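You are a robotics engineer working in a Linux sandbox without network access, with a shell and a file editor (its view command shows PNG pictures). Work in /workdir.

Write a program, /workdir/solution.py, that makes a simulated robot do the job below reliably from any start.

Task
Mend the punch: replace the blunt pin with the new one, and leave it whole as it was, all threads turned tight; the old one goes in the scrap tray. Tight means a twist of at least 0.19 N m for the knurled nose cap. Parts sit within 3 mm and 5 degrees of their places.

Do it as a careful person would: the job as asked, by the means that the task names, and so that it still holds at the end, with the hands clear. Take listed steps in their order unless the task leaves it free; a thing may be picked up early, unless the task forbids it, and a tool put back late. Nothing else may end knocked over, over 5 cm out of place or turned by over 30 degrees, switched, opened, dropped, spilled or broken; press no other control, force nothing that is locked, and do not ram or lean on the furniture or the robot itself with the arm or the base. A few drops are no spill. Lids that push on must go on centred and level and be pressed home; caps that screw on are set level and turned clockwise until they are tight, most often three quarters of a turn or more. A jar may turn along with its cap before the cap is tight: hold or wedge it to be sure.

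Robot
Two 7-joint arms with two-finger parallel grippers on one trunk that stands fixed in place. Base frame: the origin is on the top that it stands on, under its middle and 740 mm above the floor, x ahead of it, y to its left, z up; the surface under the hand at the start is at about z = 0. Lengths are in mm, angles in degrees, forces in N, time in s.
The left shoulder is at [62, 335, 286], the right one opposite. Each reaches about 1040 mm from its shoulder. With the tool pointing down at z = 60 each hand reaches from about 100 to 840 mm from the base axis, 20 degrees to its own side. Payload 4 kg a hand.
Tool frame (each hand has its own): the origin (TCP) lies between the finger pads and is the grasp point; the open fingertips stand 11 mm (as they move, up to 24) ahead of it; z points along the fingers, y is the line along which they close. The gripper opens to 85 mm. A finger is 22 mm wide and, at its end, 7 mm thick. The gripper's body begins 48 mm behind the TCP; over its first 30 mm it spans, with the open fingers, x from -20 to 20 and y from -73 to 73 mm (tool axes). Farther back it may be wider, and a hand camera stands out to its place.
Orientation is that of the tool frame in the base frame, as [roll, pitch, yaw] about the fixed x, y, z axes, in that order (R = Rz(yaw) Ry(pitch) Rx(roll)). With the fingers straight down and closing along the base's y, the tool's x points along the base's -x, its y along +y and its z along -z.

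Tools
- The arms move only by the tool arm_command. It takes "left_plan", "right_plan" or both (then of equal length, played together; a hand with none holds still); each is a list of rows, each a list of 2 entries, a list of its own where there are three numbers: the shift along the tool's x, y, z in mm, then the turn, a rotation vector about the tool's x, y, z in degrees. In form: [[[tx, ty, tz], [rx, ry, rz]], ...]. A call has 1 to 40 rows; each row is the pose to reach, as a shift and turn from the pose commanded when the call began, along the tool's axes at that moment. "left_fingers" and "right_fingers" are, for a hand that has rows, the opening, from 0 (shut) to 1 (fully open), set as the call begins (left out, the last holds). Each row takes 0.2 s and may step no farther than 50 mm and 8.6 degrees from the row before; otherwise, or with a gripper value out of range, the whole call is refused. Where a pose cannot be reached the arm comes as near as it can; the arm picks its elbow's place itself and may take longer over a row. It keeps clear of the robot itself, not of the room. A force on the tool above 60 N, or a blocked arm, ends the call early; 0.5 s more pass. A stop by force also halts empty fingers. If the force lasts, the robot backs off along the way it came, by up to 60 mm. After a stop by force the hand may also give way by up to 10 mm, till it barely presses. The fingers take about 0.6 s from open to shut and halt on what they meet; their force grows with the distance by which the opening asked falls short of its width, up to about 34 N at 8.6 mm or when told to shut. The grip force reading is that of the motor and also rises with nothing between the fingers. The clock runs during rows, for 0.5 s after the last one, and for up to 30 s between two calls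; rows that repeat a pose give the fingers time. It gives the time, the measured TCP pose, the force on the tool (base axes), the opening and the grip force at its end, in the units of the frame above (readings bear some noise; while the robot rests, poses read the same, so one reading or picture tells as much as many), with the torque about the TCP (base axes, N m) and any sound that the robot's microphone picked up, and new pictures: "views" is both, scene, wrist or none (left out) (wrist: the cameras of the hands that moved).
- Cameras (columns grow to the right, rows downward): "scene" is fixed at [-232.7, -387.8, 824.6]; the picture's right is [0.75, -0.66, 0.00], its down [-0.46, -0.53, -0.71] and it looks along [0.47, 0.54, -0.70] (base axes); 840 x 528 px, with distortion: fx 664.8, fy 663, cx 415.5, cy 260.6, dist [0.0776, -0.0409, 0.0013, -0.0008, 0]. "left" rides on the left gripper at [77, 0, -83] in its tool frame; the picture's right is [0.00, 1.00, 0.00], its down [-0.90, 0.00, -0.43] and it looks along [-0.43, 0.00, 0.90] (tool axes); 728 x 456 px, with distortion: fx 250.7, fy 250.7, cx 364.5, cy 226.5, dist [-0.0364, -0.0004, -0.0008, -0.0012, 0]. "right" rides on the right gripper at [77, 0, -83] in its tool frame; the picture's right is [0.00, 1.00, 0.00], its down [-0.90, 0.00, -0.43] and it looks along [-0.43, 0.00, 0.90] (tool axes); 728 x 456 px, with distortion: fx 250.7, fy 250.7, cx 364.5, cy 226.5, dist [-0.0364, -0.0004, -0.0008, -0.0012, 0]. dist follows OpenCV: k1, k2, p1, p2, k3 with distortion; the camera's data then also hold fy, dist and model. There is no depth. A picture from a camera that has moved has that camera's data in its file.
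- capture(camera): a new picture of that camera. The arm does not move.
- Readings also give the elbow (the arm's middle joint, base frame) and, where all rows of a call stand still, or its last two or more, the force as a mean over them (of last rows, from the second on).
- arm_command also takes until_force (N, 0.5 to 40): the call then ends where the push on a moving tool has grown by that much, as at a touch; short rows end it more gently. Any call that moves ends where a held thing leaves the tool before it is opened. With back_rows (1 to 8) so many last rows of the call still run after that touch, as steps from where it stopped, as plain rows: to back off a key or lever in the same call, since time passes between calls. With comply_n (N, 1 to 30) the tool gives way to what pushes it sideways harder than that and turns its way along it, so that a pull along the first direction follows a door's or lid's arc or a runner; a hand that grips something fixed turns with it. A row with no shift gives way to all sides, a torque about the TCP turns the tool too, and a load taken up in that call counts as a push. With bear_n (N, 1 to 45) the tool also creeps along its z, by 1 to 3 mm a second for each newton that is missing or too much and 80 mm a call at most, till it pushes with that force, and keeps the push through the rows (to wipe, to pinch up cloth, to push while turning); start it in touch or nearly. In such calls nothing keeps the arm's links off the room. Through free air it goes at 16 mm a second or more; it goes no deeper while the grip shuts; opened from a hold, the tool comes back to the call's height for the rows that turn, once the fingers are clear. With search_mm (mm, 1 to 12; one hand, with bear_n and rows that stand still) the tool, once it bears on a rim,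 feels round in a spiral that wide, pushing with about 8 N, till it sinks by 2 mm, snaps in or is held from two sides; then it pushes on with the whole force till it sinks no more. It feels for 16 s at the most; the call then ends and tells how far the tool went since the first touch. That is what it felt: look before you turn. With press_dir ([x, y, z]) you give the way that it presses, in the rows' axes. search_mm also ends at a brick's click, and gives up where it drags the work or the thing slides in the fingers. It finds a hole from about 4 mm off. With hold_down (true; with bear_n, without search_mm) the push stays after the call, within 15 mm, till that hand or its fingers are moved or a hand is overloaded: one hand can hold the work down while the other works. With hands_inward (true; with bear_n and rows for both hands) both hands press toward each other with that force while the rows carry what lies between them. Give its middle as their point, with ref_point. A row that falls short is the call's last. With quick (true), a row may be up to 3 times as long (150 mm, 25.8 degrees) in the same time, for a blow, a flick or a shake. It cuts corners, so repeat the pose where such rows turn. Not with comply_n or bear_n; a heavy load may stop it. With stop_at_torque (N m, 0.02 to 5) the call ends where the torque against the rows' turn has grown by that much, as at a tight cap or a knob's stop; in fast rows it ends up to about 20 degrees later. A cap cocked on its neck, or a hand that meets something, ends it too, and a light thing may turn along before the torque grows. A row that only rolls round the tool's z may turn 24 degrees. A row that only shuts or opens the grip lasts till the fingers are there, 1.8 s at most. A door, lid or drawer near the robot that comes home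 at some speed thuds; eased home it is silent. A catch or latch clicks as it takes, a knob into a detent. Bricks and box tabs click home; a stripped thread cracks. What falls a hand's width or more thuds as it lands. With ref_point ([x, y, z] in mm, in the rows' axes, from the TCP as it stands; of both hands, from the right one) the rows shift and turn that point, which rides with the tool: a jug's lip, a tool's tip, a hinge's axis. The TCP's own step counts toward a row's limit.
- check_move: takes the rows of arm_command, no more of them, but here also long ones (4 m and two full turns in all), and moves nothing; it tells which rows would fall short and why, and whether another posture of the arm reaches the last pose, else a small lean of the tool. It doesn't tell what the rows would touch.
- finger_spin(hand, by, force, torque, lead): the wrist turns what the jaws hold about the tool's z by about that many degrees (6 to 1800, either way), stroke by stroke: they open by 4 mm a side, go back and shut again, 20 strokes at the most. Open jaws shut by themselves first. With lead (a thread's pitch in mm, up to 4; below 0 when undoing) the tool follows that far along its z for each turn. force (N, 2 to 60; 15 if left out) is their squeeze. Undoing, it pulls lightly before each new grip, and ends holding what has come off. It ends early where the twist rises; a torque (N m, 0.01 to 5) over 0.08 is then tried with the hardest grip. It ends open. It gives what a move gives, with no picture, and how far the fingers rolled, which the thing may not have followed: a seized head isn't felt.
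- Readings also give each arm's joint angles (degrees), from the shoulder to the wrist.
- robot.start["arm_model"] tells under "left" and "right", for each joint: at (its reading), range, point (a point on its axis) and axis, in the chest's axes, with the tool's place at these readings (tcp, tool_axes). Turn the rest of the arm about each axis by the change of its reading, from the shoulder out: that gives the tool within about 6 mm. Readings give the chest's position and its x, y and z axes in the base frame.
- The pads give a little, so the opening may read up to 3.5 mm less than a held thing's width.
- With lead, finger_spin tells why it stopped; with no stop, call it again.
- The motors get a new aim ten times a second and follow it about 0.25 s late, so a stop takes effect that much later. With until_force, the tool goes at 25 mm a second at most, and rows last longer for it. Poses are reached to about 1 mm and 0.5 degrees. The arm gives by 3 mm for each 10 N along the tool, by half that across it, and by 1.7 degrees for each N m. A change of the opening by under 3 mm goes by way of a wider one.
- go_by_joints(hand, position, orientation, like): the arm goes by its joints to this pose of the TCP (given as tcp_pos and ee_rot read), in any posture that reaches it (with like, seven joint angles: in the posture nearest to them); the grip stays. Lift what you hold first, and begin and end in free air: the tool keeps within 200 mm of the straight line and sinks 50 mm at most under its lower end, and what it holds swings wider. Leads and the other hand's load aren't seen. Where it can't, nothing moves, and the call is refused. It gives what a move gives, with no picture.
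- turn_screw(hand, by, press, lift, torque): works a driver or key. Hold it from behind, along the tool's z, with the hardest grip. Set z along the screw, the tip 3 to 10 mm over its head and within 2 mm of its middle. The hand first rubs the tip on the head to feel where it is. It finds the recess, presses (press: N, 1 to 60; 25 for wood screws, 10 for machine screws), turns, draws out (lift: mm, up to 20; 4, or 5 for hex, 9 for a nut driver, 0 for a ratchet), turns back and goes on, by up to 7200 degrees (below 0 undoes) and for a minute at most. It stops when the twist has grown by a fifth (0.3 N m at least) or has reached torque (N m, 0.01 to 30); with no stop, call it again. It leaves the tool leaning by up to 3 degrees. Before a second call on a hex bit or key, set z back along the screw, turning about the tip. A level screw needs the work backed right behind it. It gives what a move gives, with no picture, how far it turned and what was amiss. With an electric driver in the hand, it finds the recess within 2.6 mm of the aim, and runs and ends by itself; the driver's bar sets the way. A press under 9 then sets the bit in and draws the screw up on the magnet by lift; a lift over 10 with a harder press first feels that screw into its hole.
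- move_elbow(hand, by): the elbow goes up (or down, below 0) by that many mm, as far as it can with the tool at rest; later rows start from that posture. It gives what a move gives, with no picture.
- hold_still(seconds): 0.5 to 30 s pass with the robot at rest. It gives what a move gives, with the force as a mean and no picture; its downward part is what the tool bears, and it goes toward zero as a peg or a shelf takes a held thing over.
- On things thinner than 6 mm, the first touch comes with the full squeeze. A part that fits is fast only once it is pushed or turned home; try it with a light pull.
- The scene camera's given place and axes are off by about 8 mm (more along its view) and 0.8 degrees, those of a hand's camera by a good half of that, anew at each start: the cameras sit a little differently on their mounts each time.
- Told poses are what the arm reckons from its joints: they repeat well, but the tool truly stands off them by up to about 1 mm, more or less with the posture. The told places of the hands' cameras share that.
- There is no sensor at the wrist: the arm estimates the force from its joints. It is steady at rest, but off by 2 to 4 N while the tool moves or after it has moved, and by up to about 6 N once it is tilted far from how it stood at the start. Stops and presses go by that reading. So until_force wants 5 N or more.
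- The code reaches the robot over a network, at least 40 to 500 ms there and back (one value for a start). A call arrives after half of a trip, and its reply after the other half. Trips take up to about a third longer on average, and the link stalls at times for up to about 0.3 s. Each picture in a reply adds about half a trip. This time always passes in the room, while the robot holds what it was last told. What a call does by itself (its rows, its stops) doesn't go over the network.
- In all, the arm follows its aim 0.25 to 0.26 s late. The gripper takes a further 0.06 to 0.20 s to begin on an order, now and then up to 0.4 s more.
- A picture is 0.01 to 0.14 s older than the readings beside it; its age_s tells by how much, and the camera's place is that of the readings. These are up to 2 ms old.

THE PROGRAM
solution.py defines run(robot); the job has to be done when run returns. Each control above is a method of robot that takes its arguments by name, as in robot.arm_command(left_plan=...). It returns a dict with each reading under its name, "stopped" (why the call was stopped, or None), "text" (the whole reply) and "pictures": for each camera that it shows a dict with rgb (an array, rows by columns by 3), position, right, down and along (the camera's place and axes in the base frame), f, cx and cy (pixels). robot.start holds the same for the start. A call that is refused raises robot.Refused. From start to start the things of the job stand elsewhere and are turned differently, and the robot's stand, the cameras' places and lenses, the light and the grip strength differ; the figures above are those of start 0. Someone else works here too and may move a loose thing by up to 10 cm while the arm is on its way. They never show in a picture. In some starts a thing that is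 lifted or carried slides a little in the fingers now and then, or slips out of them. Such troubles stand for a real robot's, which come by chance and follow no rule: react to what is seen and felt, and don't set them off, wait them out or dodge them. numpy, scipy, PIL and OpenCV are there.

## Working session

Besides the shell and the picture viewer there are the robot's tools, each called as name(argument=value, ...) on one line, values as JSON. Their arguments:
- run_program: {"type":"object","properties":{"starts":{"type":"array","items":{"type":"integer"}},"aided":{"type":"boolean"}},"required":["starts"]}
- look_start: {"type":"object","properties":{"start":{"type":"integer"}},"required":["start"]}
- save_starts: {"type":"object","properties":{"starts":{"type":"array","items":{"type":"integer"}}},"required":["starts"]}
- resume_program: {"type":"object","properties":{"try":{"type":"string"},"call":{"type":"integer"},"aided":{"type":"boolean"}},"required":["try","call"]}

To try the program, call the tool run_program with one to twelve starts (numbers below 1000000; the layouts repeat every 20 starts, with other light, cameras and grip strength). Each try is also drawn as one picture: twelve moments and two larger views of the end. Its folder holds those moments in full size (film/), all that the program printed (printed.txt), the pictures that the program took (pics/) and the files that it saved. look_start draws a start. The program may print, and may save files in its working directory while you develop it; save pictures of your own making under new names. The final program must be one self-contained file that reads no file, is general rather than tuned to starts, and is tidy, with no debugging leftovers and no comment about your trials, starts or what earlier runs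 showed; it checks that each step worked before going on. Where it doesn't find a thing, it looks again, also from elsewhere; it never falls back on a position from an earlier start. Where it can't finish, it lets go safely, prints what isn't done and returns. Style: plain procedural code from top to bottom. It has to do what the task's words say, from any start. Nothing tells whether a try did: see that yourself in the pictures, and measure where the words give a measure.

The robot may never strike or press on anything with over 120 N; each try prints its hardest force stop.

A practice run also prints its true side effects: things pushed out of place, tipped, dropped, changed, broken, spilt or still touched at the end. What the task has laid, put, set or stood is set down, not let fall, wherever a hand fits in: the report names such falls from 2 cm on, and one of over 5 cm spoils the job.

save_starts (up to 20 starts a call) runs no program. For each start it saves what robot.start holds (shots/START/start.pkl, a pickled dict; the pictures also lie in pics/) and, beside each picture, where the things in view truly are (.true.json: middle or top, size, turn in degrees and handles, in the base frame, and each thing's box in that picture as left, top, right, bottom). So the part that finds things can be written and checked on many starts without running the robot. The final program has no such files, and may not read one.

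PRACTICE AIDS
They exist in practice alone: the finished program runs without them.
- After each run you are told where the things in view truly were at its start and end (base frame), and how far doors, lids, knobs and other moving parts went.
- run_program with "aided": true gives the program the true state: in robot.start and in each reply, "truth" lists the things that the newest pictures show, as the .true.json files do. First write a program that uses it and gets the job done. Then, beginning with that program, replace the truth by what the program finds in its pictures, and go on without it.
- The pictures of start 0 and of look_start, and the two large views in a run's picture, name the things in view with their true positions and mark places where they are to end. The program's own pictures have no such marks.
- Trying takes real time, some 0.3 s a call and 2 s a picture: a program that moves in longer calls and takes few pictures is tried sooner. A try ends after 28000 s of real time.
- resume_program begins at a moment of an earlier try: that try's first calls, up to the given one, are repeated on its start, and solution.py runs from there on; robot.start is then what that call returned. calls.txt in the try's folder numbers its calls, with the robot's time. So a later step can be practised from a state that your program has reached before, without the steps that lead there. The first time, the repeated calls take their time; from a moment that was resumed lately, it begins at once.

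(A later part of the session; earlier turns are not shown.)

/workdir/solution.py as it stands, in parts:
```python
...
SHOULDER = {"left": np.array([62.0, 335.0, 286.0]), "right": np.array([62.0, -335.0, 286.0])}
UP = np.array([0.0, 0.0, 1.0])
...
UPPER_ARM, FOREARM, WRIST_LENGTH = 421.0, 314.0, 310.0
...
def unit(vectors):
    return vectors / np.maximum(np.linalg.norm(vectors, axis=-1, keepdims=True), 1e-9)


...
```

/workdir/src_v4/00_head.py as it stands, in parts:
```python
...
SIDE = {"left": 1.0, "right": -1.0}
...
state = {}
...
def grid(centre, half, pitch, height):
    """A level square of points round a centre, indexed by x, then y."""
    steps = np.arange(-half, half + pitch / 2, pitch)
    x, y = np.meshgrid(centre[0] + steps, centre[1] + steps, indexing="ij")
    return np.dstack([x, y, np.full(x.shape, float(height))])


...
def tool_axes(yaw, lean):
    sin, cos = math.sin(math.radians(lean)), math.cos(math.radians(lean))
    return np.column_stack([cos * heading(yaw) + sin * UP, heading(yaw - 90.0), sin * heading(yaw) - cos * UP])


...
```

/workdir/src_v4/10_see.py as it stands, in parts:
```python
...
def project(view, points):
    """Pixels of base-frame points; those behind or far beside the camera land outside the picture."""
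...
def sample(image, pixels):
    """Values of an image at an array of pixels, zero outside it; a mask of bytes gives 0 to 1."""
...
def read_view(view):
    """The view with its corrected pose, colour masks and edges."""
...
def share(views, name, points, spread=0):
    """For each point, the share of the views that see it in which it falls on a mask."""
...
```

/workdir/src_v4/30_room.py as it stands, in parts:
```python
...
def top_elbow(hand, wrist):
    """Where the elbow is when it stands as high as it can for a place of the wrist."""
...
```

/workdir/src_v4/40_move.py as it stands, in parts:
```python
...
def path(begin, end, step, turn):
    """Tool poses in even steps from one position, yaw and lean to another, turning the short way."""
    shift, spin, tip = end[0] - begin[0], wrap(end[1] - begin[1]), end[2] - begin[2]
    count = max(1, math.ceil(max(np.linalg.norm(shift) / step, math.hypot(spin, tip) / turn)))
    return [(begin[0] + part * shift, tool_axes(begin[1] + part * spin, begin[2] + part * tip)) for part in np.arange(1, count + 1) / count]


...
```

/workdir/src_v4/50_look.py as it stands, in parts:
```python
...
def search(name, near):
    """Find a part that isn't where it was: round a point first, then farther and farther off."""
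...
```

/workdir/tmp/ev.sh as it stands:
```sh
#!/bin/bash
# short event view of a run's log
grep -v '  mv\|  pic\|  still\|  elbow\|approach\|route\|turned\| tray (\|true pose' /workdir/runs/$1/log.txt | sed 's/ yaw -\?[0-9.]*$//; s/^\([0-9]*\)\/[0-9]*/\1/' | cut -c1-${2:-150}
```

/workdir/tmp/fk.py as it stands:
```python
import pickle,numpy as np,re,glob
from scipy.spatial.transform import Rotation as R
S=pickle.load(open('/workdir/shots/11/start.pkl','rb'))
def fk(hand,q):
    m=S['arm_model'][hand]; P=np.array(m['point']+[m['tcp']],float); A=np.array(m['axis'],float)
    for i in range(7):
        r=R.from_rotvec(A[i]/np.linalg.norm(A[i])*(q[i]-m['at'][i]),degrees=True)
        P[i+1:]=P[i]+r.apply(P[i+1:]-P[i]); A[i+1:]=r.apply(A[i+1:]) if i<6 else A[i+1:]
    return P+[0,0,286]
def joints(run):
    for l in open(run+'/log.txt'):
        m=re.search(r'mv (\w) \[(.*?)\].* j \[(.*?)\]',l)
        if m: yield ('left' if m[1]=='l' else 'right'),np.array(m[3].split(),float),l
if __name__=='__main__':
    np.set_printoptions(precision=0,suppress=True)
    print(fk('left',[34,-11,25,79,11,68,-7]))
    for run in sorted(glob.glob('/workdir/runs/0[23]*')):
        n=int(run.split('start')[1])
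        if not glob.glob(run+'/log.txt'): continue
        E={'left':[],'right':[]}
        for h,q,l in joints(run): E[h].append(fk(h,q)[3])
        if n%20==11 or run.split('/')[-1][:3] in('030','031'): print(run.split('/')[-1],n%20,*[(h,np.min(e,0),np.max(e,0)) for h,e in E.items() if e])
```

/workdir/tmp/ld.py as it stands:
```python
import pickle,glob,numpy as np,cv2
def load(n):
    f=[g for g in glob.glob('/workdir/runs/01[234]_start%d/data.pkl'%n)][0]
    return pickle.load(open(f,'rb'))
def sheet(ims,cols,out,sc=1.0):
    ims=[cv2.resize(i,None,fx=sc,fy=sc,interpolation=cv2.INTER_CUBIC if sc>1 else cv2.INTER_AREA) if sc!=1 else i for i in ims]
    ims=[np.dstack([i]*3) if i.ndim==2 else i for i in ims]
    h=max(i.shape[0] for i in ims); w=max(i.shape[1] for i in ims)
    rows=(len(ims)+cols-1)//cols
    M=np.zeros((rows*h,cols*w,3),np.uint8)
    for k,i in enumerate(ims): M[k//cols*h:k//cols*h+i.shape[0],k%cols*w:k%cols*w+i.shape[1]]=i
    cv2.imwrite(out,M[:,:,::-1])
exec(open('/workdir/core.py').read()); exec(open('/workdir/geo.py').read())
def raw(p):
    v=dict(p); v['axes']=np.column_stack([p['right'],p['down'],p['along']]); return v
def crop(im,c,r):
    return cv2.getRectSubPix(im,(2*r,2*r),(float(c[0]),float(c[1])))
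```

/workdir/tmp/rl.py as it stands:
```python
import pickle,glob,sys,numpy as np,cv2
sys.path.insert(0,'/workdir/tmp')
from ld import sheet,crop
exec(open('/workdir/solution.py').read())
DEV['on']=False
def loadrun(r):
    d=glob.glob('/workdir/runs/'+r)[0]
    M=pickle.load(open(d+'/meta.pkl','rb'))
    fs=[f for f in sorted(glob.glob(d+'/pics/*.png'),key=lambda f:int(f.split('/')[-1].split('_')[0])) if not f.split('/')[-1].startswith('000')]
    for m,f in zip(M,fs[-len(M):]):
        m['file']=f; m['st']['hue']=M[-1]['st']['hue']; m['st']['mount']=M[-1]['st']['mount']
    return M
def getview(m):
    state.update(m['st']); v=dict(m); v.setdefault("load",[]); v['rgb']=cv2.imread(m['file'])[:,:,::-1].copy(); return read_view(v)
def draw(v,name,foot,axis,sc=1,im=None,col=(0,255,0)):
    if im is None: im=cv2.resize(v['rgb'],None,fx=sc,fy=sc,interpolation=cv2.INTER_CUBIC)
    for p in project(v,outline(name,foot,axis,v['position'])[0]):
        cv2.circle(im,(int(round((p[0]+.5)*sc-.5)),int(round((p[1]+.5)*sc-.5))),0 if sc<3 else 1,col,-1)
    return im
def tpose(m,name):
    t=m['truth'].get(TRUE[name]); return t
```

```bash
cd /workdir && bash tmp/ev.sh 033_start297 170 | tail -22; echo; bash tmp/ev.sh 033_start298 170 | tail -70
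```

```text
273 ===== fit the new pin
278 confirm new pin 0.52 [237.1 -0.33 40.0] [0.00 0.00 1.00] shift [0.00 0.30 0.00] TRUE [237.0, -1.0, 40.0] tilt 0
293 INJECTED perch new pin [-2.55 -1.28 0.00]
293 DROPPED new pin [250.3 -71.2 122.0]
308 SEARCH new pin [250.3 -71.2 0.00] (26 27 28) ((253.0 -70.0 97.0) 0 -135.0)
308 on punch new pin 0.59 1.50 TRUE [253.0, -70.0, 97.0] tilt 0
308 ===== fit the spring
312 confirm spring 1.22 [152.1 -95.6 11.0] [0.00 0.00 1.00] shift [0.00 0.90 0.00] TRUE [153.0, -96.0, 11.0] tilt 0
328 INJECTED perch spring [-2.56 0.14 0.00]
328 DROPPED spring [250.7 -69.5 153.4]
340   posture left [480.0 260.2 350.0] [10 16 2 80 -1 84 -9] (171.7 315.0 690.9) None
352 SEARCH spring [250.7 -69.5 0.00] (31 32 33) ((252.0 -70.0 91.0) 0 -87.0)
352 on punch spring 0.75 -3.0 TRUE [252.0, -70.0, 91.0] tilt 0
352 ===== fit the bush
358 confirm bush 1.26 [378.2 30.4 8.0] [0.00 0.00 1.00] shift [-0.30 0.00 0.00] TRUE [379.0, 30.0, 8.0] tilt 0
374 INJECTED perch bush [5.7 -1.74 0.00]
374 DROPPED bush [259.0 -72.1 150.5]
390 SEARCH bush [259.0 -72.1 0.00] (36 37 38) ((294.0 -43.0 25.0) 142 18.0)
390 on punch bush -0.06 4.0 TRUE [294.0, -43.0, 25.0] tilt 142
390 askew bush 0.10 [253.3 -79.0 44.0] [0.00 0.00 1.00] TRUE [294.0, -43.0, 25.0] tilt 142
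390 sighting bush (1.12 [294.0 -42.7 23.8] [0.59 0.00 0.81]) TRUE [294.0, -43.0, 25.0] tilt 142
390 STUCK the bush can't be reached

494 confirm cap 1.23 [329.6 56.5 29.0] [0.00 0.00 1.00] shift [0.90 0.00 0.00] TRUE [329.0, 55.0, 29.0] tilt 0
506 DROPPED cap [202.6 30.5 221.0]
521 SEARCH cap [202.6 30.5 0.00] (52 53 54) ((379.0 170.0 19.0) 90 29.0)
521 on punch cap -0.14 -3.0 TRUE [379.0, 170.0, 19.0] tilt 90
521 askew cap 0.08 [203.6 32.3 65.0] [0.00 0.00 1.00] TRUE [379.0, 170.0, 19.0] tilt 90
521 sighting cap (1.22 [377.7 171.3 18.5] [-0.48 0.87 0.00]) TRUE [379.0, 170.0, 19.0] tilt 90
542   closer cap (1.26 [378.8 172.1 18.5] [-0.49 0.87 0.00]) TRUE [379.0, 170.0, 19.0] tilt 90
550 confirm cap 1.27 [379.1 170.9 18.5] [-0.47 0.88 0.00] shift [0.30 -1.20 0.00] TRUE [379.0, 170.0, 19.0] tilt 90
563 DROPPED cap [368.7 191.6 109.5]
576   posture right [479.8 -259.8 350.2] [10 16 0 80 0 84 -9] (173.2 -316.0 691.0) None
594 SEARCH cap [368.7 191.6 0.00] (59 60 61) ((-88.0 289.0 19.0) 90 156.0)
594 sighting cap (0.29 [232.6 84.7 41.0] [0.00 0.00 1.00]) TRUE [-88.0, 289.0, 19.0] tilt 90
594 sighting cap (0.04 [249.6 24.9 18.5] [0.41 0.91 0.00]) TRUE [-88.0, 289.0, 19.0] tilt 90
604   posture right [479.8 -260.5 350.1] [11 16 2 80 -1 84 -8] (172.1 -314.0 691.1) None
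618 SEARCH cap [202.9 31.0 0.00] (62 63 64) ((-88.0 289.0 19.0) 90 156.0)
618 on punch cap -0.15 -3.0 TRUE [-88.0, 289.0, 19.0] tilt 90
618 askew cap 0.11 [203.5 32.7 65.0] [0.00 0.00 1.00] TRUE [-88.0, 289.0, 19.0] tilt 90
618 sighting cap (0.41 [194.0 -32.0 18.5] [0.08 1.00 0.00]) TRUE [-88.0, 289.0, 19.0] tilt 90
618 sighting cap (0.30 [200.2 -8.6 41.0] [0.00 0.00 1.00]) TRUE [-88.0, 289.0, 19.0] tilt 90
628   posture right [480.4 -260.6 349.7] [11 16 2 80 -1 85 -9] (173.9 -314.1 691.0) None
646 SEARCH cap [202.9 261.0 0.00] (65 66 67) ((-88.0 289.0 19.0) 90 156.0)
646 sighting cap (0.65 [203.0 81.0 31.5] [-0.95 0.16 0.27]) TRUE [-88.0, 289.0, 19.0] tilt 90
660   closer cap (0.20 [203.2 72.2 41.0] [0.00 0.00 1.00]) TRUE [-88.0, 289.0, 19.0] tilt 90
660 sighting cap (0.61 [204.8 86.1 30.5] [-1.00 0.03 0.00]) TRUE [-88.0, 289.0, 19.0] tilt 90
674 SEARCH cap [202.9 -199.0 0.00] (71 72 73) ((-88.0 289.0 19.0) 90 156.0)
674 sighting cap (0.57 [203.4 -22.0 30.5] [-1.00 -0.01 0.00]) TRUE [-88.0, 289.0, 19.0] tilt 90
683   posture right [480.4 -260.3 350.0] [7 16 -2 80 0 84 -10] (173.0 -321.0 691.0) None
697   closer cap (0.10 [207.7 -5.5 41.0] [0.00 0.00 1.00]) TRUE [-88.0, 289.0, 19.0] tilt 90
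697 sighting cap (0.44 [147.4 35.0 22.9] [0.98 -0.02 0.18]) TRUE [-88.0, 289.0, 19.0] tilt 90
712 SEARCH cap [432.9 31.0 0.00] (77 78 79) ((-88.0 289.0 19.0) 90 156.0)
712 sighting cap (0.48 [264.0 -172.1 22.6] [-0.07 0.98 -0.20]) TRUE [-88.0, 289.0, 19.0] tilt 90
712 sighting cap (0.39 [225.5 61.8 54.5] [-0.01 1.00 0.00]) TRUE [-88.0, 289.0, 19.0] tilt 90
730 SEARCH cap [365.5 -131.7 0.00] (80 81 82) ((-88.0 289.0 19.0) 90 156.0)
730 sighting cap (-0.13 [259.7 -222.6 33.0] [0.00 0.00 1.00]) TRUE [-88.0, 289.0, 19.0] tilt 90
740   posture right [479.9 -259.5 349.6] [11 16 2 80 0 84 -9] (171.9 -314.0 691.1) None
754 SEARCH cap [40.3 193.6 0.00] (83 84) ((-88.0 289.0 19.0) 90 156.0)
754 sighting cap (0.62 [184.8 79.5 32.8] [-1.00 -0.02 -0.05]) TRUE [-88.0, 289.0, 19.0] tilt 90
754 sighting cap (0.24 [212.4 90.7 47.3] [0.32 0.27 0.91]) TRUE [-88.0, 289.0, 19.0] tilt 90
763   posture right [480.1 -259.9 350.0] [10 16 0 80 0 84 -9] (171.9 -316.1 691.2) None
780 SEARCH cap [40.3 -131.7 0.00] (85 86 87) ((-88.0 289.0 19.0) 90 156.0)
780 sighting cap (0.69 [185.0 -22.2 30.5] [-1.00 0.01 0.00]) TRUE [-88.0, 289.0, 19.0] tilt 90
794   closer cap (0.36 [200.7 -19.5 37.2] [-0.92 0.05 0.39]) TRUE [-88.0, 289.0, 19.0] tilt 90
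794 sighting cap (0.24 [191.2 -23.8 41.4] [0.04 -0.11 0.99]) TRUE [-88.0, 289.0, 19.0] tilt 90
802   posture right [480.1 -260.0 350.0] [7 16 -2 80 0 84 -10] (173.0 -321.0 691.0) None
805   posture right [520.0 -299.9 640.1] [2 -14 -4 85 6 49 -8] (-42.9 -339.1 694.0) None
808   posture left [479.7 259.7 349.7] [8 16 -1 80 0 84 -10] (173.1 319.1 690.9) None
822 calibrate left 6 ([-0.52 -0.17 2.97 -0.94 0.18 0.01] [203.2 29.2 0.00] 90.0) TRUE [-88.0, 289.0, 19.0] tilt 90
832   posture left [480.0 259.9 349.8] [9 16 0 80 0 84 -9] (172.9 317.1 691.2) None
844 SEARCH cap [202.9 491.0 0.00] (97 98 99) ((-88.0 289.0 19.0) 90 156.0)
853   posture left [480.1 259.7 349.9] [11 15 2 80 0 84 -9] (171.0 314.0 692.1) None
855   posture left [520.2 300.2 639.9] [3 -14 -3 85 6 49 -8] (-42.8 340.0 694.1) None
858   posture right [480.0 -259.5 349.3] [9 16 -1 80 0 84 -10] (173.0 -317.0 690.9) None
869 SEARCH cap [202.9 -429.0 0.00] (100 101 102) ((-88.0 289.0 19.0) 90 156.0)
869 sighting cap (0.74 [169.1 -657.4 20.0] [0.98 -0.09 -0.16]) TRUE [-88.0, 289.0, 19.0] tilt 90
883   closer cap (0.12 [238.5 -680.1 18.5] [-0.02 1.00 0.00]) TRUE [-88.0, 289.0, 19.0] tilt 90
883 sighting cap (0.60 [168.0 -658.1 18.5] [1.00 -0.01 0.00]) TRUE [-88.0, 289.0, 19.0] tilt 90
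897   closer cap (0.25 [239.0 -677.7 18.5] [0.02 -1.00 0.00]) TRUE [-88.0, 289.0, 19.0] tilt 90
904   posture right [480.9 -259.7 350.1] [10 16 0 80 0 84 -9] (172.9 -315.9 690.8) None
907   posture right [520.6 -300.5 640.3] [3 -14 -3 85 6 49 -8] (-42.1 -339.9 694.0) None
909   posture left [479.7 259.8 349.8] [9 15 -1 80 0 84 -10] (170.9 318.8 691.1) None
910   posture left [480.0 260.0 350.0] [9 15 -1 80 0 84 -10] (170.9 318.8 691.1) None
912   posture left [480.0 260.0 350.0] [9 15 -1 80 0 84 -10] (170.9 318.8 691.1) None
912 SEARCH cap [662.9 31.0 0.00] () None
928 SEARCH cap [528.2 356.2 0.00] (109 110 111) ((-88.0 289.0 19.0) 90 156.0)
936   posture left [479.8 259.6 349.8] [8 16 -1 80 0 84 -10] (173.1 319.0 691.0) None
939   posture left [519.6 300.2 640.4] [2 -14 -4 85 6 50 -8] (-42.1 338.9 693.8) None
941   posture right [480.6 -260.6 349.9] [9 16 -1 80 0 84 -9] (173.0 -317.7 691.0) None
959 SEARCH cap [528.2 -294.3 0.00] (112 113 114) ((-88.0 289.0 19.0) 90 156.0)
959 sighting cap (0.05 [295.8 -251.0 18.5] [-0.25 -0.94 -0.22]) TRUE [-88.0, 289.0, 19.0] tilt 90
959 STUCK the cap isn't in sight
```

View /workdir/runs/033_start299/film.png

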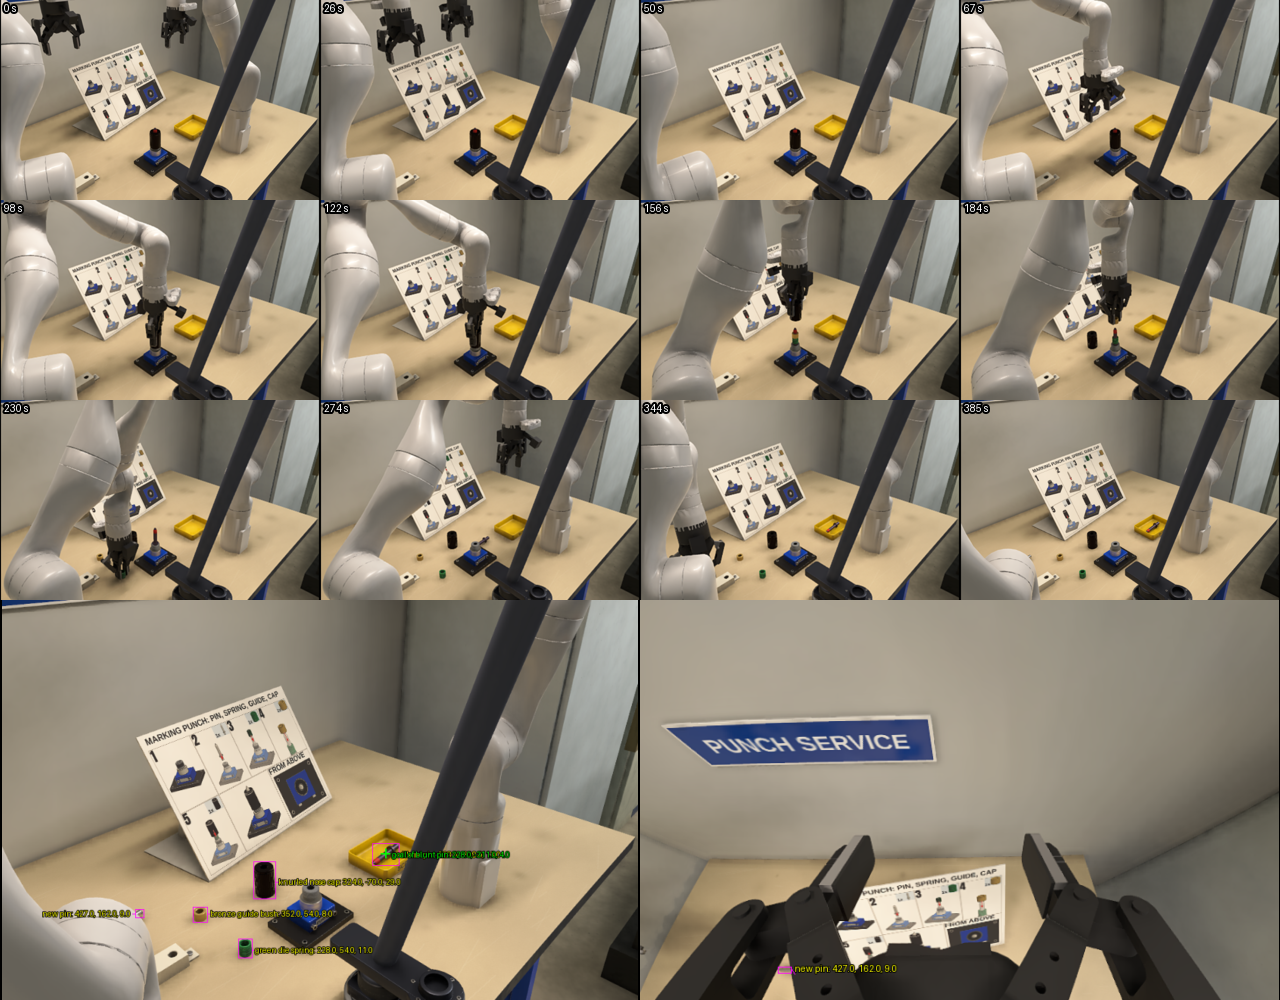

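```bash
cd /workdir && sed -n 1,40p tmp/t12.py; ls runs/033_start299/pics | head -5; ls runs/033_start299
```

```text
exec(open('/workdir/tmp/t10.py').read().split("if __name__")[0])
def hold(name,position,yaw,lean,width):
    axes=tool_axes(yaw,lean); middle,axis=state['poses'].pop(name)
    axis = unit(axes.T @ axis * ([1.0, 0.0, 1.0] if width == PARTS[name]["width"] else [0.0, 1.0, 0.0]))
    if (tool_axes(0.0, upright_lean(name, axis)) @ axis)[2] < -0.5: axis=-axis
    state['held'],state['width']=(name, axes.T @ (middle - position) * [1.0, 0.0, 1.0], axis), width
    state['aim'][state['hand']]=(position+90*UP,axes)
if __name__=='__main__':
  for run,k,name,pos,yaw,lean in (('023_start40',50,'spring',[378.2,189.8,27.3],-60,0),('023_start59',38,'new pin',[223.4,233.6,27.9],-15,-25),('023_start40',52,'bush',[270.5,41.6,29.3],3,0)):
    setup(run,k,'left'); hold(name,np.array(pos),yaw,lean,PARTS[name]['width'])
    print(name,short(state['held']),upright_lean(name,state['held'][2]),level_lean(name,state['held'][2]),len(list(parking_spots())))
    t0=time.time(); O=ranked(parking_options(),state["width"]+16); print(len(O),time.time()-t0)
    for o in O[:4]: print(short(o[:5]),why(*o[1:],state['width']+16,None))
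000_left.json
000_left.png
000_right.json
000_right.png
000_scene.json
calls.txt
film
film.png
log.txt
meta.pkl
pics
printed.txt
room.npz
searches.pkl
solution.py
```

```bash
cd /workdir && cat > tmp/t20.py <<'EOF'
import sys,re,glob; sys.path.insert(0,'/workdir/tmp'); sys.path.insert(0,'/workdir')
from fk import fk
import numpy as np, solution as S
np.set_printoptions(precision=0,suppress=True)
rows=[]
for run in sorted(glob.glob('/workdir/runs/0[23]*')):
    if not glob.glob(run+'/log.txt'): continue
    for l in open(run+'/log.txt'):
        m=re.search(r'mv (\w) \[(.*?)\] \[(.*?)\] e \[(.*?)\].* j \[(.*?)\]',l)
        if not m: continue
        h='left' if m[1]=='l' else 'right'; sd=S.SIDE[h]
        p=np.array(m[2].split(),float)+np.array(m[4].split(),float); yaw,lean=map(float,m[3].split()); q=np.array(m[5].split(),float)
        w=p-310*S.tool_axes(yaw,lean)[:,2]
        ey=335-np.sin(np.radians(q[0]))*np.sin(np.radians(q[1]))*421
        rows.append((ey,sd*w[1],sd*S.top_elbow(h,w)[1],sd*p[1],q[1],q[2],run.split('/')[-1],h,p,yaw,lean))
A=np.array([r[:6] for r in rows])
print(len(A))
d=A[:,0]-np.maximum(np.maximum(A[:,1],A[:,2]),335)
print(np.percentile(d,[50,90,99,99.9,100]))
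seen=set()
for i in np.argsort(-A[:,0]):
    k=rows[i][6:8]
    if k in seen: continue
    seen.add(k); print(A[i],*rows[i][6:])
    if len(seen)>45: break
print()
seen=set()
for i in np.argsort(-d):
    k=rows[i][6:8]
    if k in seen: continue
    seen.add(k); print(A[i],*rows[i][6:])
    if len(seen)>20: break
EOF
python tmp/t20.py
```

```text
21964
[-137.  -16.   55.  188.  267.]
[700. 683. 564. 429.  63. -52.] 033_start292 right [ 381. -429.  118.] 92.0 55.0
[613. 385. 339. 385. -44.  69.] 031_start237 right [ 383. -385.  305.] -180.0 0.0
[609. 331. 343. 331. -47. -19.] 031_start222 left [-50. 331. 404.] -178.0 0.0
[588. 275. 554. 275. -37.  -6.] 028_start87 left [ 31. 275. 340.] -117.0 0.0
[587. 376. 340. 376. -39.  76.] 031_start279 right [ 393. -376.  290.] -180.0 0.0
[574. 544. 474. 306.  47. -31.] 033_start299 left [426. 306. 120.] -91.0 50.0
[573. 286. 475. 283. -36. -10.] 032_start284 right [  -7. -283.  344.] 143.0 1.0
[565. 287. 416. 287. -34.  21.] 030_start219 right [ 169. -287.  340.] 95.0 0.0
[562. 363. 338. 363. -35.  78.] 021_start36 left [405. 363. 329.] -180.0 0.0
[553. 303. 338. 303. -33.  62.] 030_start239 right [ 345. -303.  362.] -180.0 0.0
[550. 339. 330. 339. -34.  29.] 023_start45 left [203. 339. 343.] -90.0 0.0
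[545. 376. 362. 221.  51. -50.] 023_start46 left [297. 221. 114.] -135.0 45.0
[545. 298. 338. 298. -32.  64.] 022_start57 right [ 350. -298.  371.] -180.0 0.0
[545. 298. 338. 298. -32.  64.] 023_start57 right [ 350. -298.  371.] -180.0 0.0
[539. 285. 336. 285. -32.  68.] 028_start83 right [ 361. -285.  350.] -180.0 0.0
[536. 281. 335. 281. -32.  71.] 032_start283 right [ 364. -281.  325.] -180.0 0.0
[531. 357. 342. 357.  42. -81.] 020_start26 left [516. 357. 311.] -180.0 0.0
[526. 223. 518. 223. -29. -15.] 028_start86 left [ 35. 223. 271.] -103.0 0.0
[525. 234. 253.  33.  74. -78.] 020_start21 right [166. -33. 183.] 135.0 66.0
[525. 267. 333. 267. -31.  72.] 032_start311 right [ 374. -267.  350.] -180.0 0.0
[521. 414. 403. 181.  46. -31.] 028_start85 left [234. 181. 140.] -120.0 60.0
[517. 265. 332. 265. -30.  74.] 021_start39 right [ 377. -265.  350.] 180.0 0.0
[516. 286. 322. 286.  40. -85.] 032_start331 right [ 462. -286.  276.] 180.0 0.0
[515. 236. 257.  44.  70. -68.] 020_start33 left [217.  44. 142.] -135.0 61.0
[514. 260. 331. 260. -30.  74.] 031_start259 right [ 380. -260.  355.] 180.0 0.0
[512. 216. 356. 216. -39.  65.] 020_start33 right [ 213. -216.  178.] 153.0 0.0
[510. 268. 334. 268. -28.  72.] 021_start35 right [ 373. -268.  372.] 180.0 0.0
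[507. 292. 325. 292.  36. -85.] 031_start251 right [ 459. -292.  313.] 180.0 0.0
[506. 314. 331. 314.  32. -85.] 033_start296 left [444. 314. 333.] -180.0 0.0
[503. 292. 325. 292.  35. -84.] 026_start75 right [ 459. -292.  322.] -180.0 0.0
[501. 252. 330. 252. -28.  77.] 024_start62 right [ 384. -252.  361.] -180.0 0.0
[499. 324. 333. 324.  30. -79.] 026_start80 left [437. 324. 279.] -180.0 0.0
[498. 228. 318. 228.  37. -94.] 031_start226 left [400. 228. 294.] -180.0 0.0
[496. 308. 329. 308.  31. -82.] 026_start76 left [448. 308. 320.] -180.0 0.0
[495. 250. 329. 250. -27.  78.] 030_start215 right [ 387. -250.  372.] 180.0 0.0
[492. 308. 338. 308. -22.  63.] 024_start79 right [ 341. -308.  365.] -180.0 0.0
[492. 308. 338. 308. -22.  63.] 025_start79 right [ 341. -308.  365.] -180.0 0.0
[486. 278. 321. 278.  34. -81.] 030_start211 right [ 467. -278.  331.] -180.0 0.0
[486. 280. 320. 280.  34. -76.] 026_start82 right [ 465. -280.  276.] -180.0 0.0
[486. 474. 419. 294.  62. -22.] 024_start66 left [466. 294. 113.] -135.0 55.0
[485. 284. 323. 284.  33. -80.] 025_start69 right [ 464. -284.  324.] 180.0 0.0
[485. 284. 323. 284.  33. -82.] 025_start71 right [ 463. -284.  331.] -180.0 0.0
[482. 322. 331. 322.  33. -67.] 033_start295 right [ 493. -322.  286.] -180.0 0.0
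[479. 370. 307. 370. -27.  40.] 030_start219 left [207. 370. 220.] -79.0 0.0
[476. 292. 326. 292.  30. -79.] 032_start282 right [ 459. -292.  352.] 180.0 0.0
[473. 265. 317. 265.  34. -80.] 022_start51 right [ 475. -265.  350.] 180.0 0.0

[609. 331. 343. 331. -47. -19.] 031_start222 left [-50. 331. 404.] -178.0 0.0
[613. 385. 339. 385. -44.  69.] 031_start237 right [ 383. -385.  305.] -180.0 0.0
[553. 303. 338. 303. -33.  62.] 030_start239 right [ 345. -303.  362.] -180.0 0.0
[552. 300. 338. 300. -33.  63.] 030_start219 right [ 347. -300.  357.] -180.0 0.0
[550. 339. 330. 339. -34.  29.] 023_start45 left [203. 339. 343.] -90.0 0.0
[587. 376. 340. 376. -39.  76.] 031_start279 right [ 393. -376.  290.] -180.0 0.0
[545. 298. 338. 298. -32.  64.] 023_start57 right [ 350. -298.  371.] -180.0 0.0
[545. 298. 338. 298. -32.  64.] 022_start57 right [ 350. -298.  371.] -180.0 0.0
[539. 285. 336. 285. -32.  68.] 028_start83 right [ 361. -285.  349.] -180.0 0.0
[536. 281. 335. 281. -32.  71.] 032_start283 right [ 364. -281.  325.] -180.0 0.0
[562. 363. 338. 363. -35.  78.] 021_start36 left [405. 363. 329.] -180.0 0.0
[525. 234. 253.  33.  74. -78.] 020_start21 right [166. -33. 183.] 135.0 66.0
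[525. 267. 333. 267. -31.  72.] 032_start311 right [ 374. -267.  350.] -180.0 0.0
[517. 265. 332. 265. -30.  74.] 021_start39 right [ 377. -265.  350.] 180.0 0.0
[516. 286. 322. 286.  40. -85.] 032_start331 right [ 462. -286.  276.] 180.0 0.0
[515. 236. 257.  44.  70. -68.] 020_start33 left [217.  44. 142.] -135.0 61.0
[514. 260. 331. 260. -30.  74.] 031_start259 right [ 380. -260.  355.] 180.0 0.0
[513. 273. 294.  91.  53. -65.] 020_start26 left [216.  91. 179.] -135.0 56.0
[510. 268. 334. 268. -28.  72.] 021_start35 right [ 373. -268.  372.] 180.0 0.0
[507. 292. 325. 292.  36. -85.] 031_start251 right [ 459. -292.  313.] 180.0 0.0
[506. 314. 331. 314.  32. -85.] 033_start296 left [444. 314. 333.] -180.0 0.0
```

```bash
cd /workdir && cat tmp/t10.py | head -40; ls runs/033_start299/pics | head -30
```

```text
exec(open('/workdir/tmp/rl.py').read())
def setup(run,k,hand):
    M=loadrun(run); R=np.load('/workdir/runs/'+run+'/room.npz'); m=M[k]
    state.update(pickle.loads(pickle.dumps(m['st']))); state.update(room=R['room'],bare=R['bare'].copy(),failed=[],hand=hand,main=hand)
    state['aim']={h:m['tool'] for h in HANDS}
    state['reply']={hand+'_tcp_pos':m['tool'][0],hand+'_ee_rot':Rotation.from_matrix(m['tool'][1]).as_euler('xyz',degrees=True),hand+'_finger_gap':m['gap']}
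    return M
def why(hand,position,yaw,lean,way,gap,skip):
    poses=[(position+p*way,tool_axes(yaw,lean)) for p in (0,.3,.6,1)]
    local=hand_points(round(gap)); pts=np.concatenate([p+local@a.T for p,a in poses]); behind=np.tile(local[:,2]<-30,4)
    wr=[p-WRIST_LENGTH*a[:,2] for p,a in poses]; fa=np.concatenate([np.linspace(w,top_elbow(hand,w),6) for w in wr])
    r,s=room_clearance(pts),solid_clearance(pts,skip)
    return short(('strain',float(strain(hand,position,tool_axes(yaw,lean))),'room',r.min(),pts[r.argmin()],'solid',s.min(),pts[s.argmin()],'low',pts[behind,2].min(),'fore',room_clearance(fa).min()-60))
if __name__=='__main__':
    M=setup('023_start40',49,'left')
    print(short(list(state['poses'].items())),short(state['punch']),short(state['tray']))
    for o in sorted(grasp_options('spring',21.),key=lambda o:o[0])[:12]:
        print(short(o[:5]),why(*o[1:],37.,'spring'))
000_left.json
000_left.png
000_right.json
000_right.png
000_scene.json
000_scene.png
010_left.json
010_left.png
012_left.json
012_left.png
015_left.json
015_left.png
017_left.json
017_left.png
019_left.json
019_left.png
023_right.json
023_right.png
026_right.json
026_right.png
028_right.json
028_right.png
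030_right.json
030_right.png
033_right.json
033_right.png
039_left.json
039_left.png
043_left.json
043_left.png
```

```bash
cd /workdir && cat tmp/rl.py; cat > tmp/t21.py <<'EOF'
exec(open('/workdir/tmp/rl.py').read())
import sys
runs={}
for r in sorted(glob.glob('/workdir/runs/03[123]*')):
    runs[int(r.split('start')[1])%20]=r.split('/')[-1]
tiles=[]
for n in sorted(runs):
    M=loadrun(runs[n]); st=M[-1]['st']; state.update(hue=st['hue'],mount=st['mount'])
    V=[read_view(m) for m in M[:10]]
    g=grid((400,0),1200,10,0)
    sh=share(V,'table',g)
    col=np.zeros(g.shape,np.float32); w=np.zeros(g.shape[:2],np.float32)
    for v in V:
        px=project(v,g); f=sample(v['free'],px); col+=sample(v['rgb'],px)*f[...,None]; w+=f
    col/=np.maximum(w,1e-3)[...,None]
    img=(col*255).astype(np.uint8); img2=np.dstack([(sh*255).astype(np.uint8)]*3)
    t=np.vstack([img[50:200][::-1,::-1],img2[50:200][::-1,::-1]]).copy()
    cv2.putText(t,str(n),(3,14),0,.5,(255,0,0)); tiles.append(t)
    prof=(sh[(g[:,0,0]>150)&(g[:,0,0]<600)]>0.5).mean(0); ys=g[0,:,1][prof>0.3]
    print(n,runs[n],st['punch'][0].round(),ys.min(),ys.max())
while len(tiles)%5: tiles.append(tiles[0]*0)
cv2.imwrite('/workdir/tmp/ext.png',np.vstack([np.hstack(tiles[i:i+5]) for i in range(0,len(tiles),5)])[...,::-1])
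EOF
python tmp/t21.py
```

```text
import pickle,glob,sys,numpy as np,cv2
sys.path.insert(0,'/workdir/tmp')
from ld import sheet,crop
exec(open('/workdir/solution.py').read())
DEV['on']=False
def loadrun(r):
    d=glob.glob('/workdir/runs/'+r)[0]
    M=pickle.load(open(d+'/meta.pkl','rb'))
    fs=[f for f in sorted(glob.glob(d+'/pics/*.png'),key=lambda f:int(f.split('/')[-1].split('_')[0])) if not f.split('/')[-1].startswith('000')]
    for m,f in zip(M,fs[-len(M):]):
        m['file']=f; m['st']['hue']=M[-1]['st']['hue']; m['st']['mount']=M[-1]['st']['mount']
    return M
def getview(m):
    state.update(m['st']); v=dict(m); v.setdefault("load",[]); v['rgb']=cv2.imread(m['file'])[:,:,::-1].copy(); return read_view(v)
def draw(v,name,foot,axis,sc=1,im=None,col=(0,255,0)):
    if im is None: im=cv2.resize(v['rgb'],None,fx=sc,fy=sc,interpolation=cv2.INTER_CUBIC)
    for p in project(v,outline(name,foot,axis,v['position'])[0]):
        cv2.circle(im,(int(round((p[0]+.5)*sc-.5)),int(round((p[1]+.5)*sc-.5))),0 if sc<3 else 1,col,-1)
    return im
def tpose(m,name):
    t=m['truth'].get(TRUE[name]); return tTraceback (most recent call last):
  File "/workdir/tmp/t21.py", line 9, in <module>
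    V=[read_view(m) for m in M[:10]]
       ~~~~~~~~~^^^
  File "<string>", line 212, in read_view
  File "<string>", line 183, in gripper_mask
KeyError: 'rgb'
```

```bash
cd /workdir && sed -i 's/V=\[read_view(m) for m in M\[:10\]\]/V=[getview(m) for m in M[:10]]/' tmp/t21.py && python tmp/t21.py
```

```text
0 032_start280 [203.  79.   0.] -590.0 750.0
1 032_start281 [153. -19.   0.] -700.0 660.0
2 032_start282 [204. -20.   0.] -700.0 660.0
3 032_start283 [253. -69.   0.] -750.0 610.0
4 032_start284 [203. 130.   0.] -550.0 810.0
5 032_start285 [203. 131.   0.] -540.0 810.0
6 032_start286 [203.  79.   0.] -590.0 760.0
7 032_start287 [204. 130.   0.] -540.0 800.0
8 032_start288 [152. -70.   0.] -760.0 610.0
9 033_start289 [252. -21.   0.] -700.0 670.0
10 033_start290 [153. -69.   0.] -740.0 610.0
11 032_start331 [471. -97.   0.] -400.0 110.0
12 033_start292 [203.  31.   0.] -640.0 720.0
13 033_start293 [202.  31.   0.] -640.0 700.0
14 033_start294 [204.  31.   0.] -640.0 710.0
15 033_start295 [253. -20.   0.] -700.0 660.0
16 033_start296 [203.  80.   0.] -590.0 760.0
17 033_start297 [253. -70.   0.] -740.0 610.0
18 033_start298 [203.  31.   0.] -650.0 700.0
19 033_start299 [202. -71.   0.] -720.0 610.0
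```

View /workdir/tmp/ext.png

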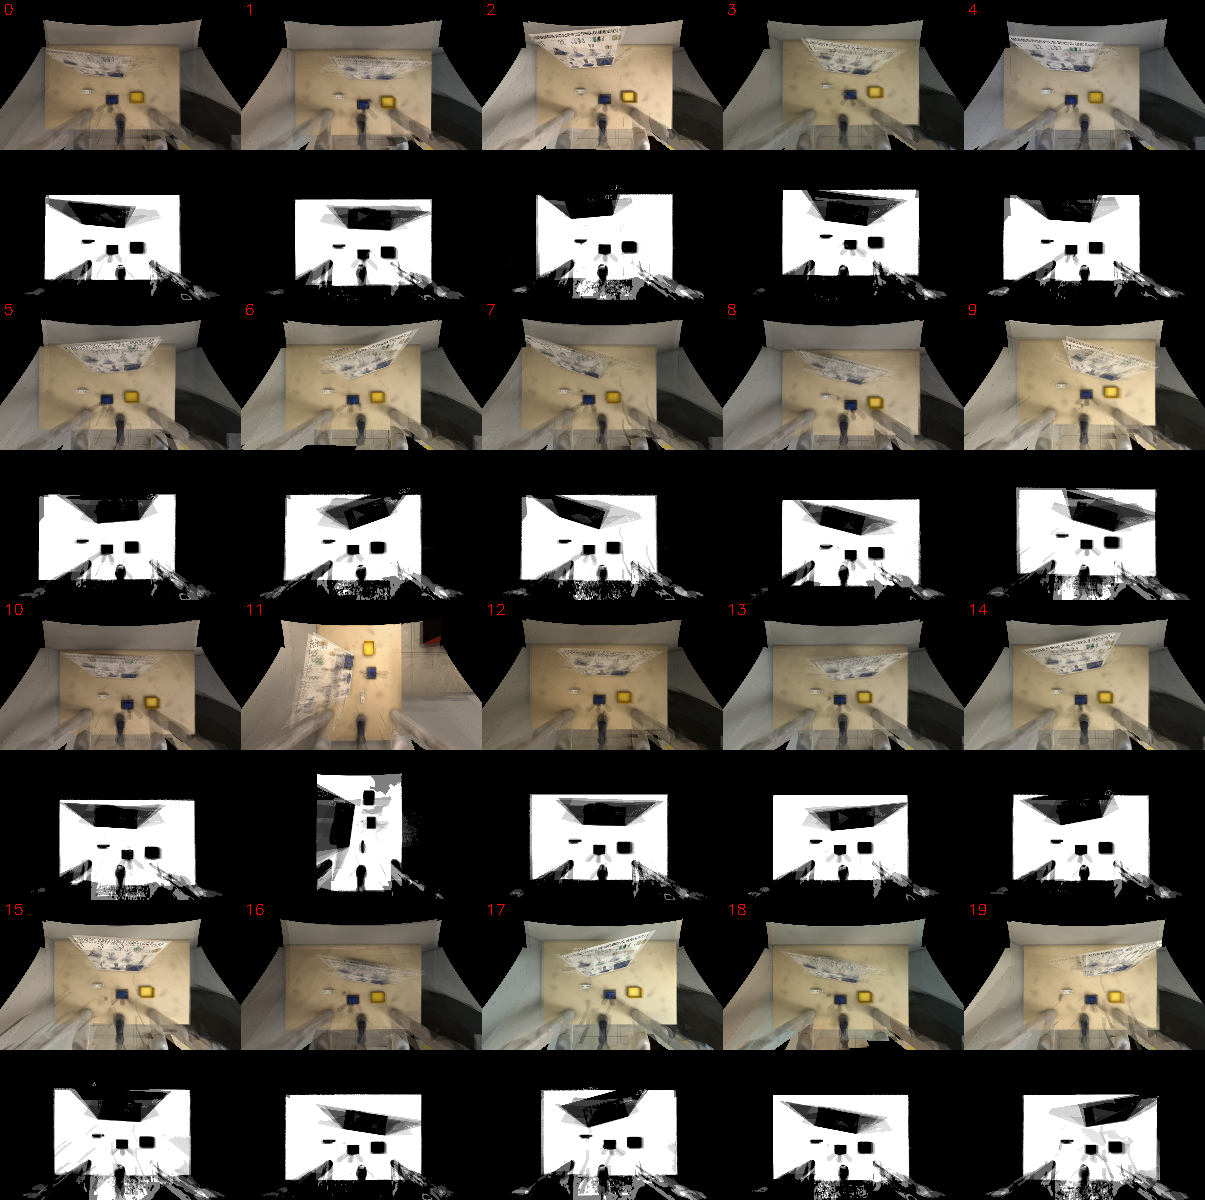

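```bash
cd /workdir && cat > tmp/t22.py <<'EOF'
exec(open('/workdir/tmp/rl.py').read())
from multiprocessing import Pool
OUT=np.array([[1.,0,0],[0,1,-1],[0,0,0]])
def f(r):
    try:
        M=loadrun(r); st=M[-1]['st']; state.update(hue=st['hue'],mount=st['mount'])
        V=[getview(m) for m in M[:10]]
    except Exception as e: return r,None
    g=grid((1020,0),900,10,0)
    t=ndimage.binary_opening(share(V,'table',g)>0.4,iterations=2)
    e=np.percentile(g[t]@OUT,99.5,axis=0)
    return r,e,st['punch'][0]
R=[r.split('/')[-1] for r in sorted(glob.glob('/workdir/runs/0[23]*')) if glob.glob(r+'/meta.pkl') and int(r.split('/')[-1][:3])>=24]
cv2.setNumThreads(1)
with Pool(8) as p: res=p.map(f,R)
for x in sorted(res,key=lambda x:int(x[0].split('start')[1])%20):
    if x[1] is None: print(x); continue
    r,e,pu=x; n=int(r.split('start')[1])%20
    d=e-pu@OUT
    if n==11 or np.abs(d-[550,680,670]).max()>25: print(n,r,e,d.round())
print(len(res),np.median([x[1]-x[2]@OUT for x in res if x[1] is not None],0))
EOF
nproc; time python tmp/t22.py
```

```text
2multiprocessing.pool.RemoteTraceback: 
"""
Traceback (most recent call last):
  File "/workdir/tmp/t22.py", line 12, in f
    return r,e,st['punch'][0]
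               ~~~~~~~~~~~^^^
TypeError: 'NoneType' object is not subscriptable
"""

The above exception was the direct cause of the following exception:

Traceback (most recent call last):
  File "/workdir/tmp/t22.py", line 15, in <module>
    with Pool(8) as p: res=p.map(f,R)
                           ~~~~~^^^^^
TypeError: 'NoneType' object is not subscriptable

real	0m50.948s
user	1m26.593s
sys	0m13.200s
```

```bash
cd /workdir && cat > tmp/t23.py <<'EOF'
import sys,re,glob,math; sys.path.insert(0,'/workdir/tmp'); sys.path.insert(0,'/workdir')
import numpy as np, solution as S
from solution import *
np.set_printoptions(precision=0,suppress=True)
ang=np.radians(np.arange(0,360,5))[:,None]
def places(hand,wrist,sag):
    reach = np.linalg.norm(wrist - SHOULDER[hand]); line = (wrist - SHOULDER[hand]) / reach
    along = min(UPPER_ARM, (UPPER_ARM ** 2 - FOREARM ** 2 + reach ** 2) / (2.0 * reach))
    up=unit(UP - line[2] * line)
    c=SHOULDER[hand] + along * line + math.sqrt(UPPER_ARM ** 2 - along ** 2)*(np.cos(ang)*up+np.sin(ang)*np.cross(line,up))
    return c[c[:,2]>c[0,2]-sag]
rows=[]
for run in sorted(glob.glob('/workdir/runs/0[23]*')):
    if not glob.glob(run+'/log.txt') or int(run.split('/')[-1][:3])<23: continue
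    for l in open(run+'/log.txt'):
        m=re.search(r'^(\d+).*mv (\w) \[(.*?)\] \[(.*?)\] e \[(.*?)\].* j \[(.*?)\]',l)
        if not m or int(m[1])<15: continue
        h='left' if m[2]=='l' else 'right'; sd=S.SIDE[h]
        p=np.array(m[3].split(),float)+np.array(m[5].split(),float); yaw,lean=map(float,m[4].split()); q=np.array(m[6].split(),float)
        w=p-310*S.tool_axes(yaw,lean)[:,2]
        ey=335-np.sin(np.radians(q[0]))*np.sin(np.radians(q[1]))*421
        rows.append((ey,*[(sd*places(h,w,s)[:,1]).max() for s in (0.01,25,45)],q[1],q[2],run.split('/')[-1],h,p,yaw,lean))
A=np.array([r[:6] for r in rows])
for k in (1,2,3): print(k,np.percentile(A[:,0]-np.maximum(A[:,k],335),[50,90,99,99.9,100]),np.percentile(A[:,k],[50,90,99,99.9,100]))
seen=set()
for i in np.argsort(-A[:,0]):
    k=rows[i][6:8]
    if k in seen: continue
    seen.add(k); print(A[i],*rows[i][6:])
    if len(seen)>25: break
EOF
python tmp/t23.py
```

```text
1 [-138.  -16.   37.  136.  267.] [197. 313. 372. 518. 566.]
2 [-142.  -51.   11.   59.  136.] [239. 395. 507. 564. 630.]
3 [-151.  -60.   11.   35.  111.] [253. 418. 545. 589. 660.]
[700. 564. 629. 658.  63. -52.] 033_start292 right [ 381. -429.  118.] 92.0 55.0
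[609. 343. 541. 595. -47. -19.] 031_start222 left [-50. 331. 404.] -178.0 0.0
[588. 554. 587. 587. -37.  -6.] 028_start87 left [ 31. 275. 340.] -117.0 0.0
[574. 474. 561. 602.  47. -31.] 033_start299 left [426. 306. 120.] -91.0 50.0
[573. 473. 594. 594. -36. -10.] 032_start284 right [  -6. -283.  343.] 143.0 0.0
[565. 416. 565. 590. -34.  21.] 030_start219 right [ 169. -287.  340.] 95.0 0.0
[550. 330. 503. 562. -34.  29.] 023_start45 left [203. 339. 343.] -90.0 0.0
[545. 362. 464. 511.  51. -50.] 023_start46 left [297. 221. 114.] -135.0 45.0
[526. 516. 527. 527. -27.   7.] 023_start57 right [  96. -214.  292.] 74.0 1.0
[526. 517. 527. 527. -29. -15.] 028_start86 left [ 35. 223. 271.] -103.0 0.0
[524. 509. 522. 522. -27.   4.] 028_start83 right [  96. -213.  293.] 74.0 0.0
[521. 403. 507. 555.  46. -31.] 028_start85 left [234. 181. 140.] -120.0 60.0
[486. 419. 505. 536.  62. -22.] 024_start66 left [466. 294. 113.] -135.0 55.0
[479. 307. 468. 517. -27.  40.] 030_start219 left [207. 370. 220.] -79.0 0.0
[477. 283. 395. 415.  48. -70.] 032_start331 right [ 471. -222.  136.] 135.0 0.0
[476. 298. 402. 437.  42. -77.] 032_start311 right [ 471. -220.  236.] 135.0 1.0
[473. 298. 402. 437.  41. -77.] 030_start211 right [ 469. -223.  236.] 135.0 0.0
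[471. 223. 317. 361.  71. -73.] 023_start43 left [263. -51. 157.] -120.0 61.0
[470. 293. 400. 437.  43. -74.] 032_start291 right [ 469. -222.  196.] 135.0 0.0
[468. 284. 397. 417.  46. -67.] 025_start71 right [ 469. -224.  136.] 135.0 0.0
[467. 304. 407. 455.  48. -45.] 023_start40 left [235. 113. 139.] -135.0 55.0
[466. 297. 400. 436.  40. -75.] 030_start231 right [ 472. -220.  235.] 135.0 0.0
[429. 448. 500. 513.  20.  40.] 033_start298 right [ 174. -677.  178.] -72.0 0.0
[422. 364. 419. 429. -14.  56.] 032_start284 left [203. 131. 260.] 25.0 0.0
[416. 252. 338. 375.  44. -70.] 024_start61 left [159. -15. 232.] -135.0 55.0
[414. 364. 419. 429. -12.  53.] 031_start225 left [204. 131. 260.] 25.0 0.0
```

```bash
cd /workdir && sed -i "s/    return r,e,st\['punch'\]\[0\]/    return (r,e,st['punch'][0]) if st['punch'] else (r,None)/; s/Pool(8)/Pool(2)/" tmp/t22.py && time python tmp/t22.py
```

```text
11 025_start71 [940. 430. 400.] [471. 528. 302.]
11 030_start211 [940. 430. 400.] [470. 527. 303.]
11 030_start231 [946.6 430.  400. ] [475. 527. 303.]
('031_start251', None)
11 032_start291 [940. 430. 410.] [471. 526. 314.]
11 032_start311 [940. 420. 400.] [470. 515. 305.]
11 032_start331 [940. 430. 400.] [469. 527. 303.]
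76 [537.34320692 671.23183338 670.6906821 ]
real	0m53.736s
user	1m28.319s
sys	0m12.842s
```

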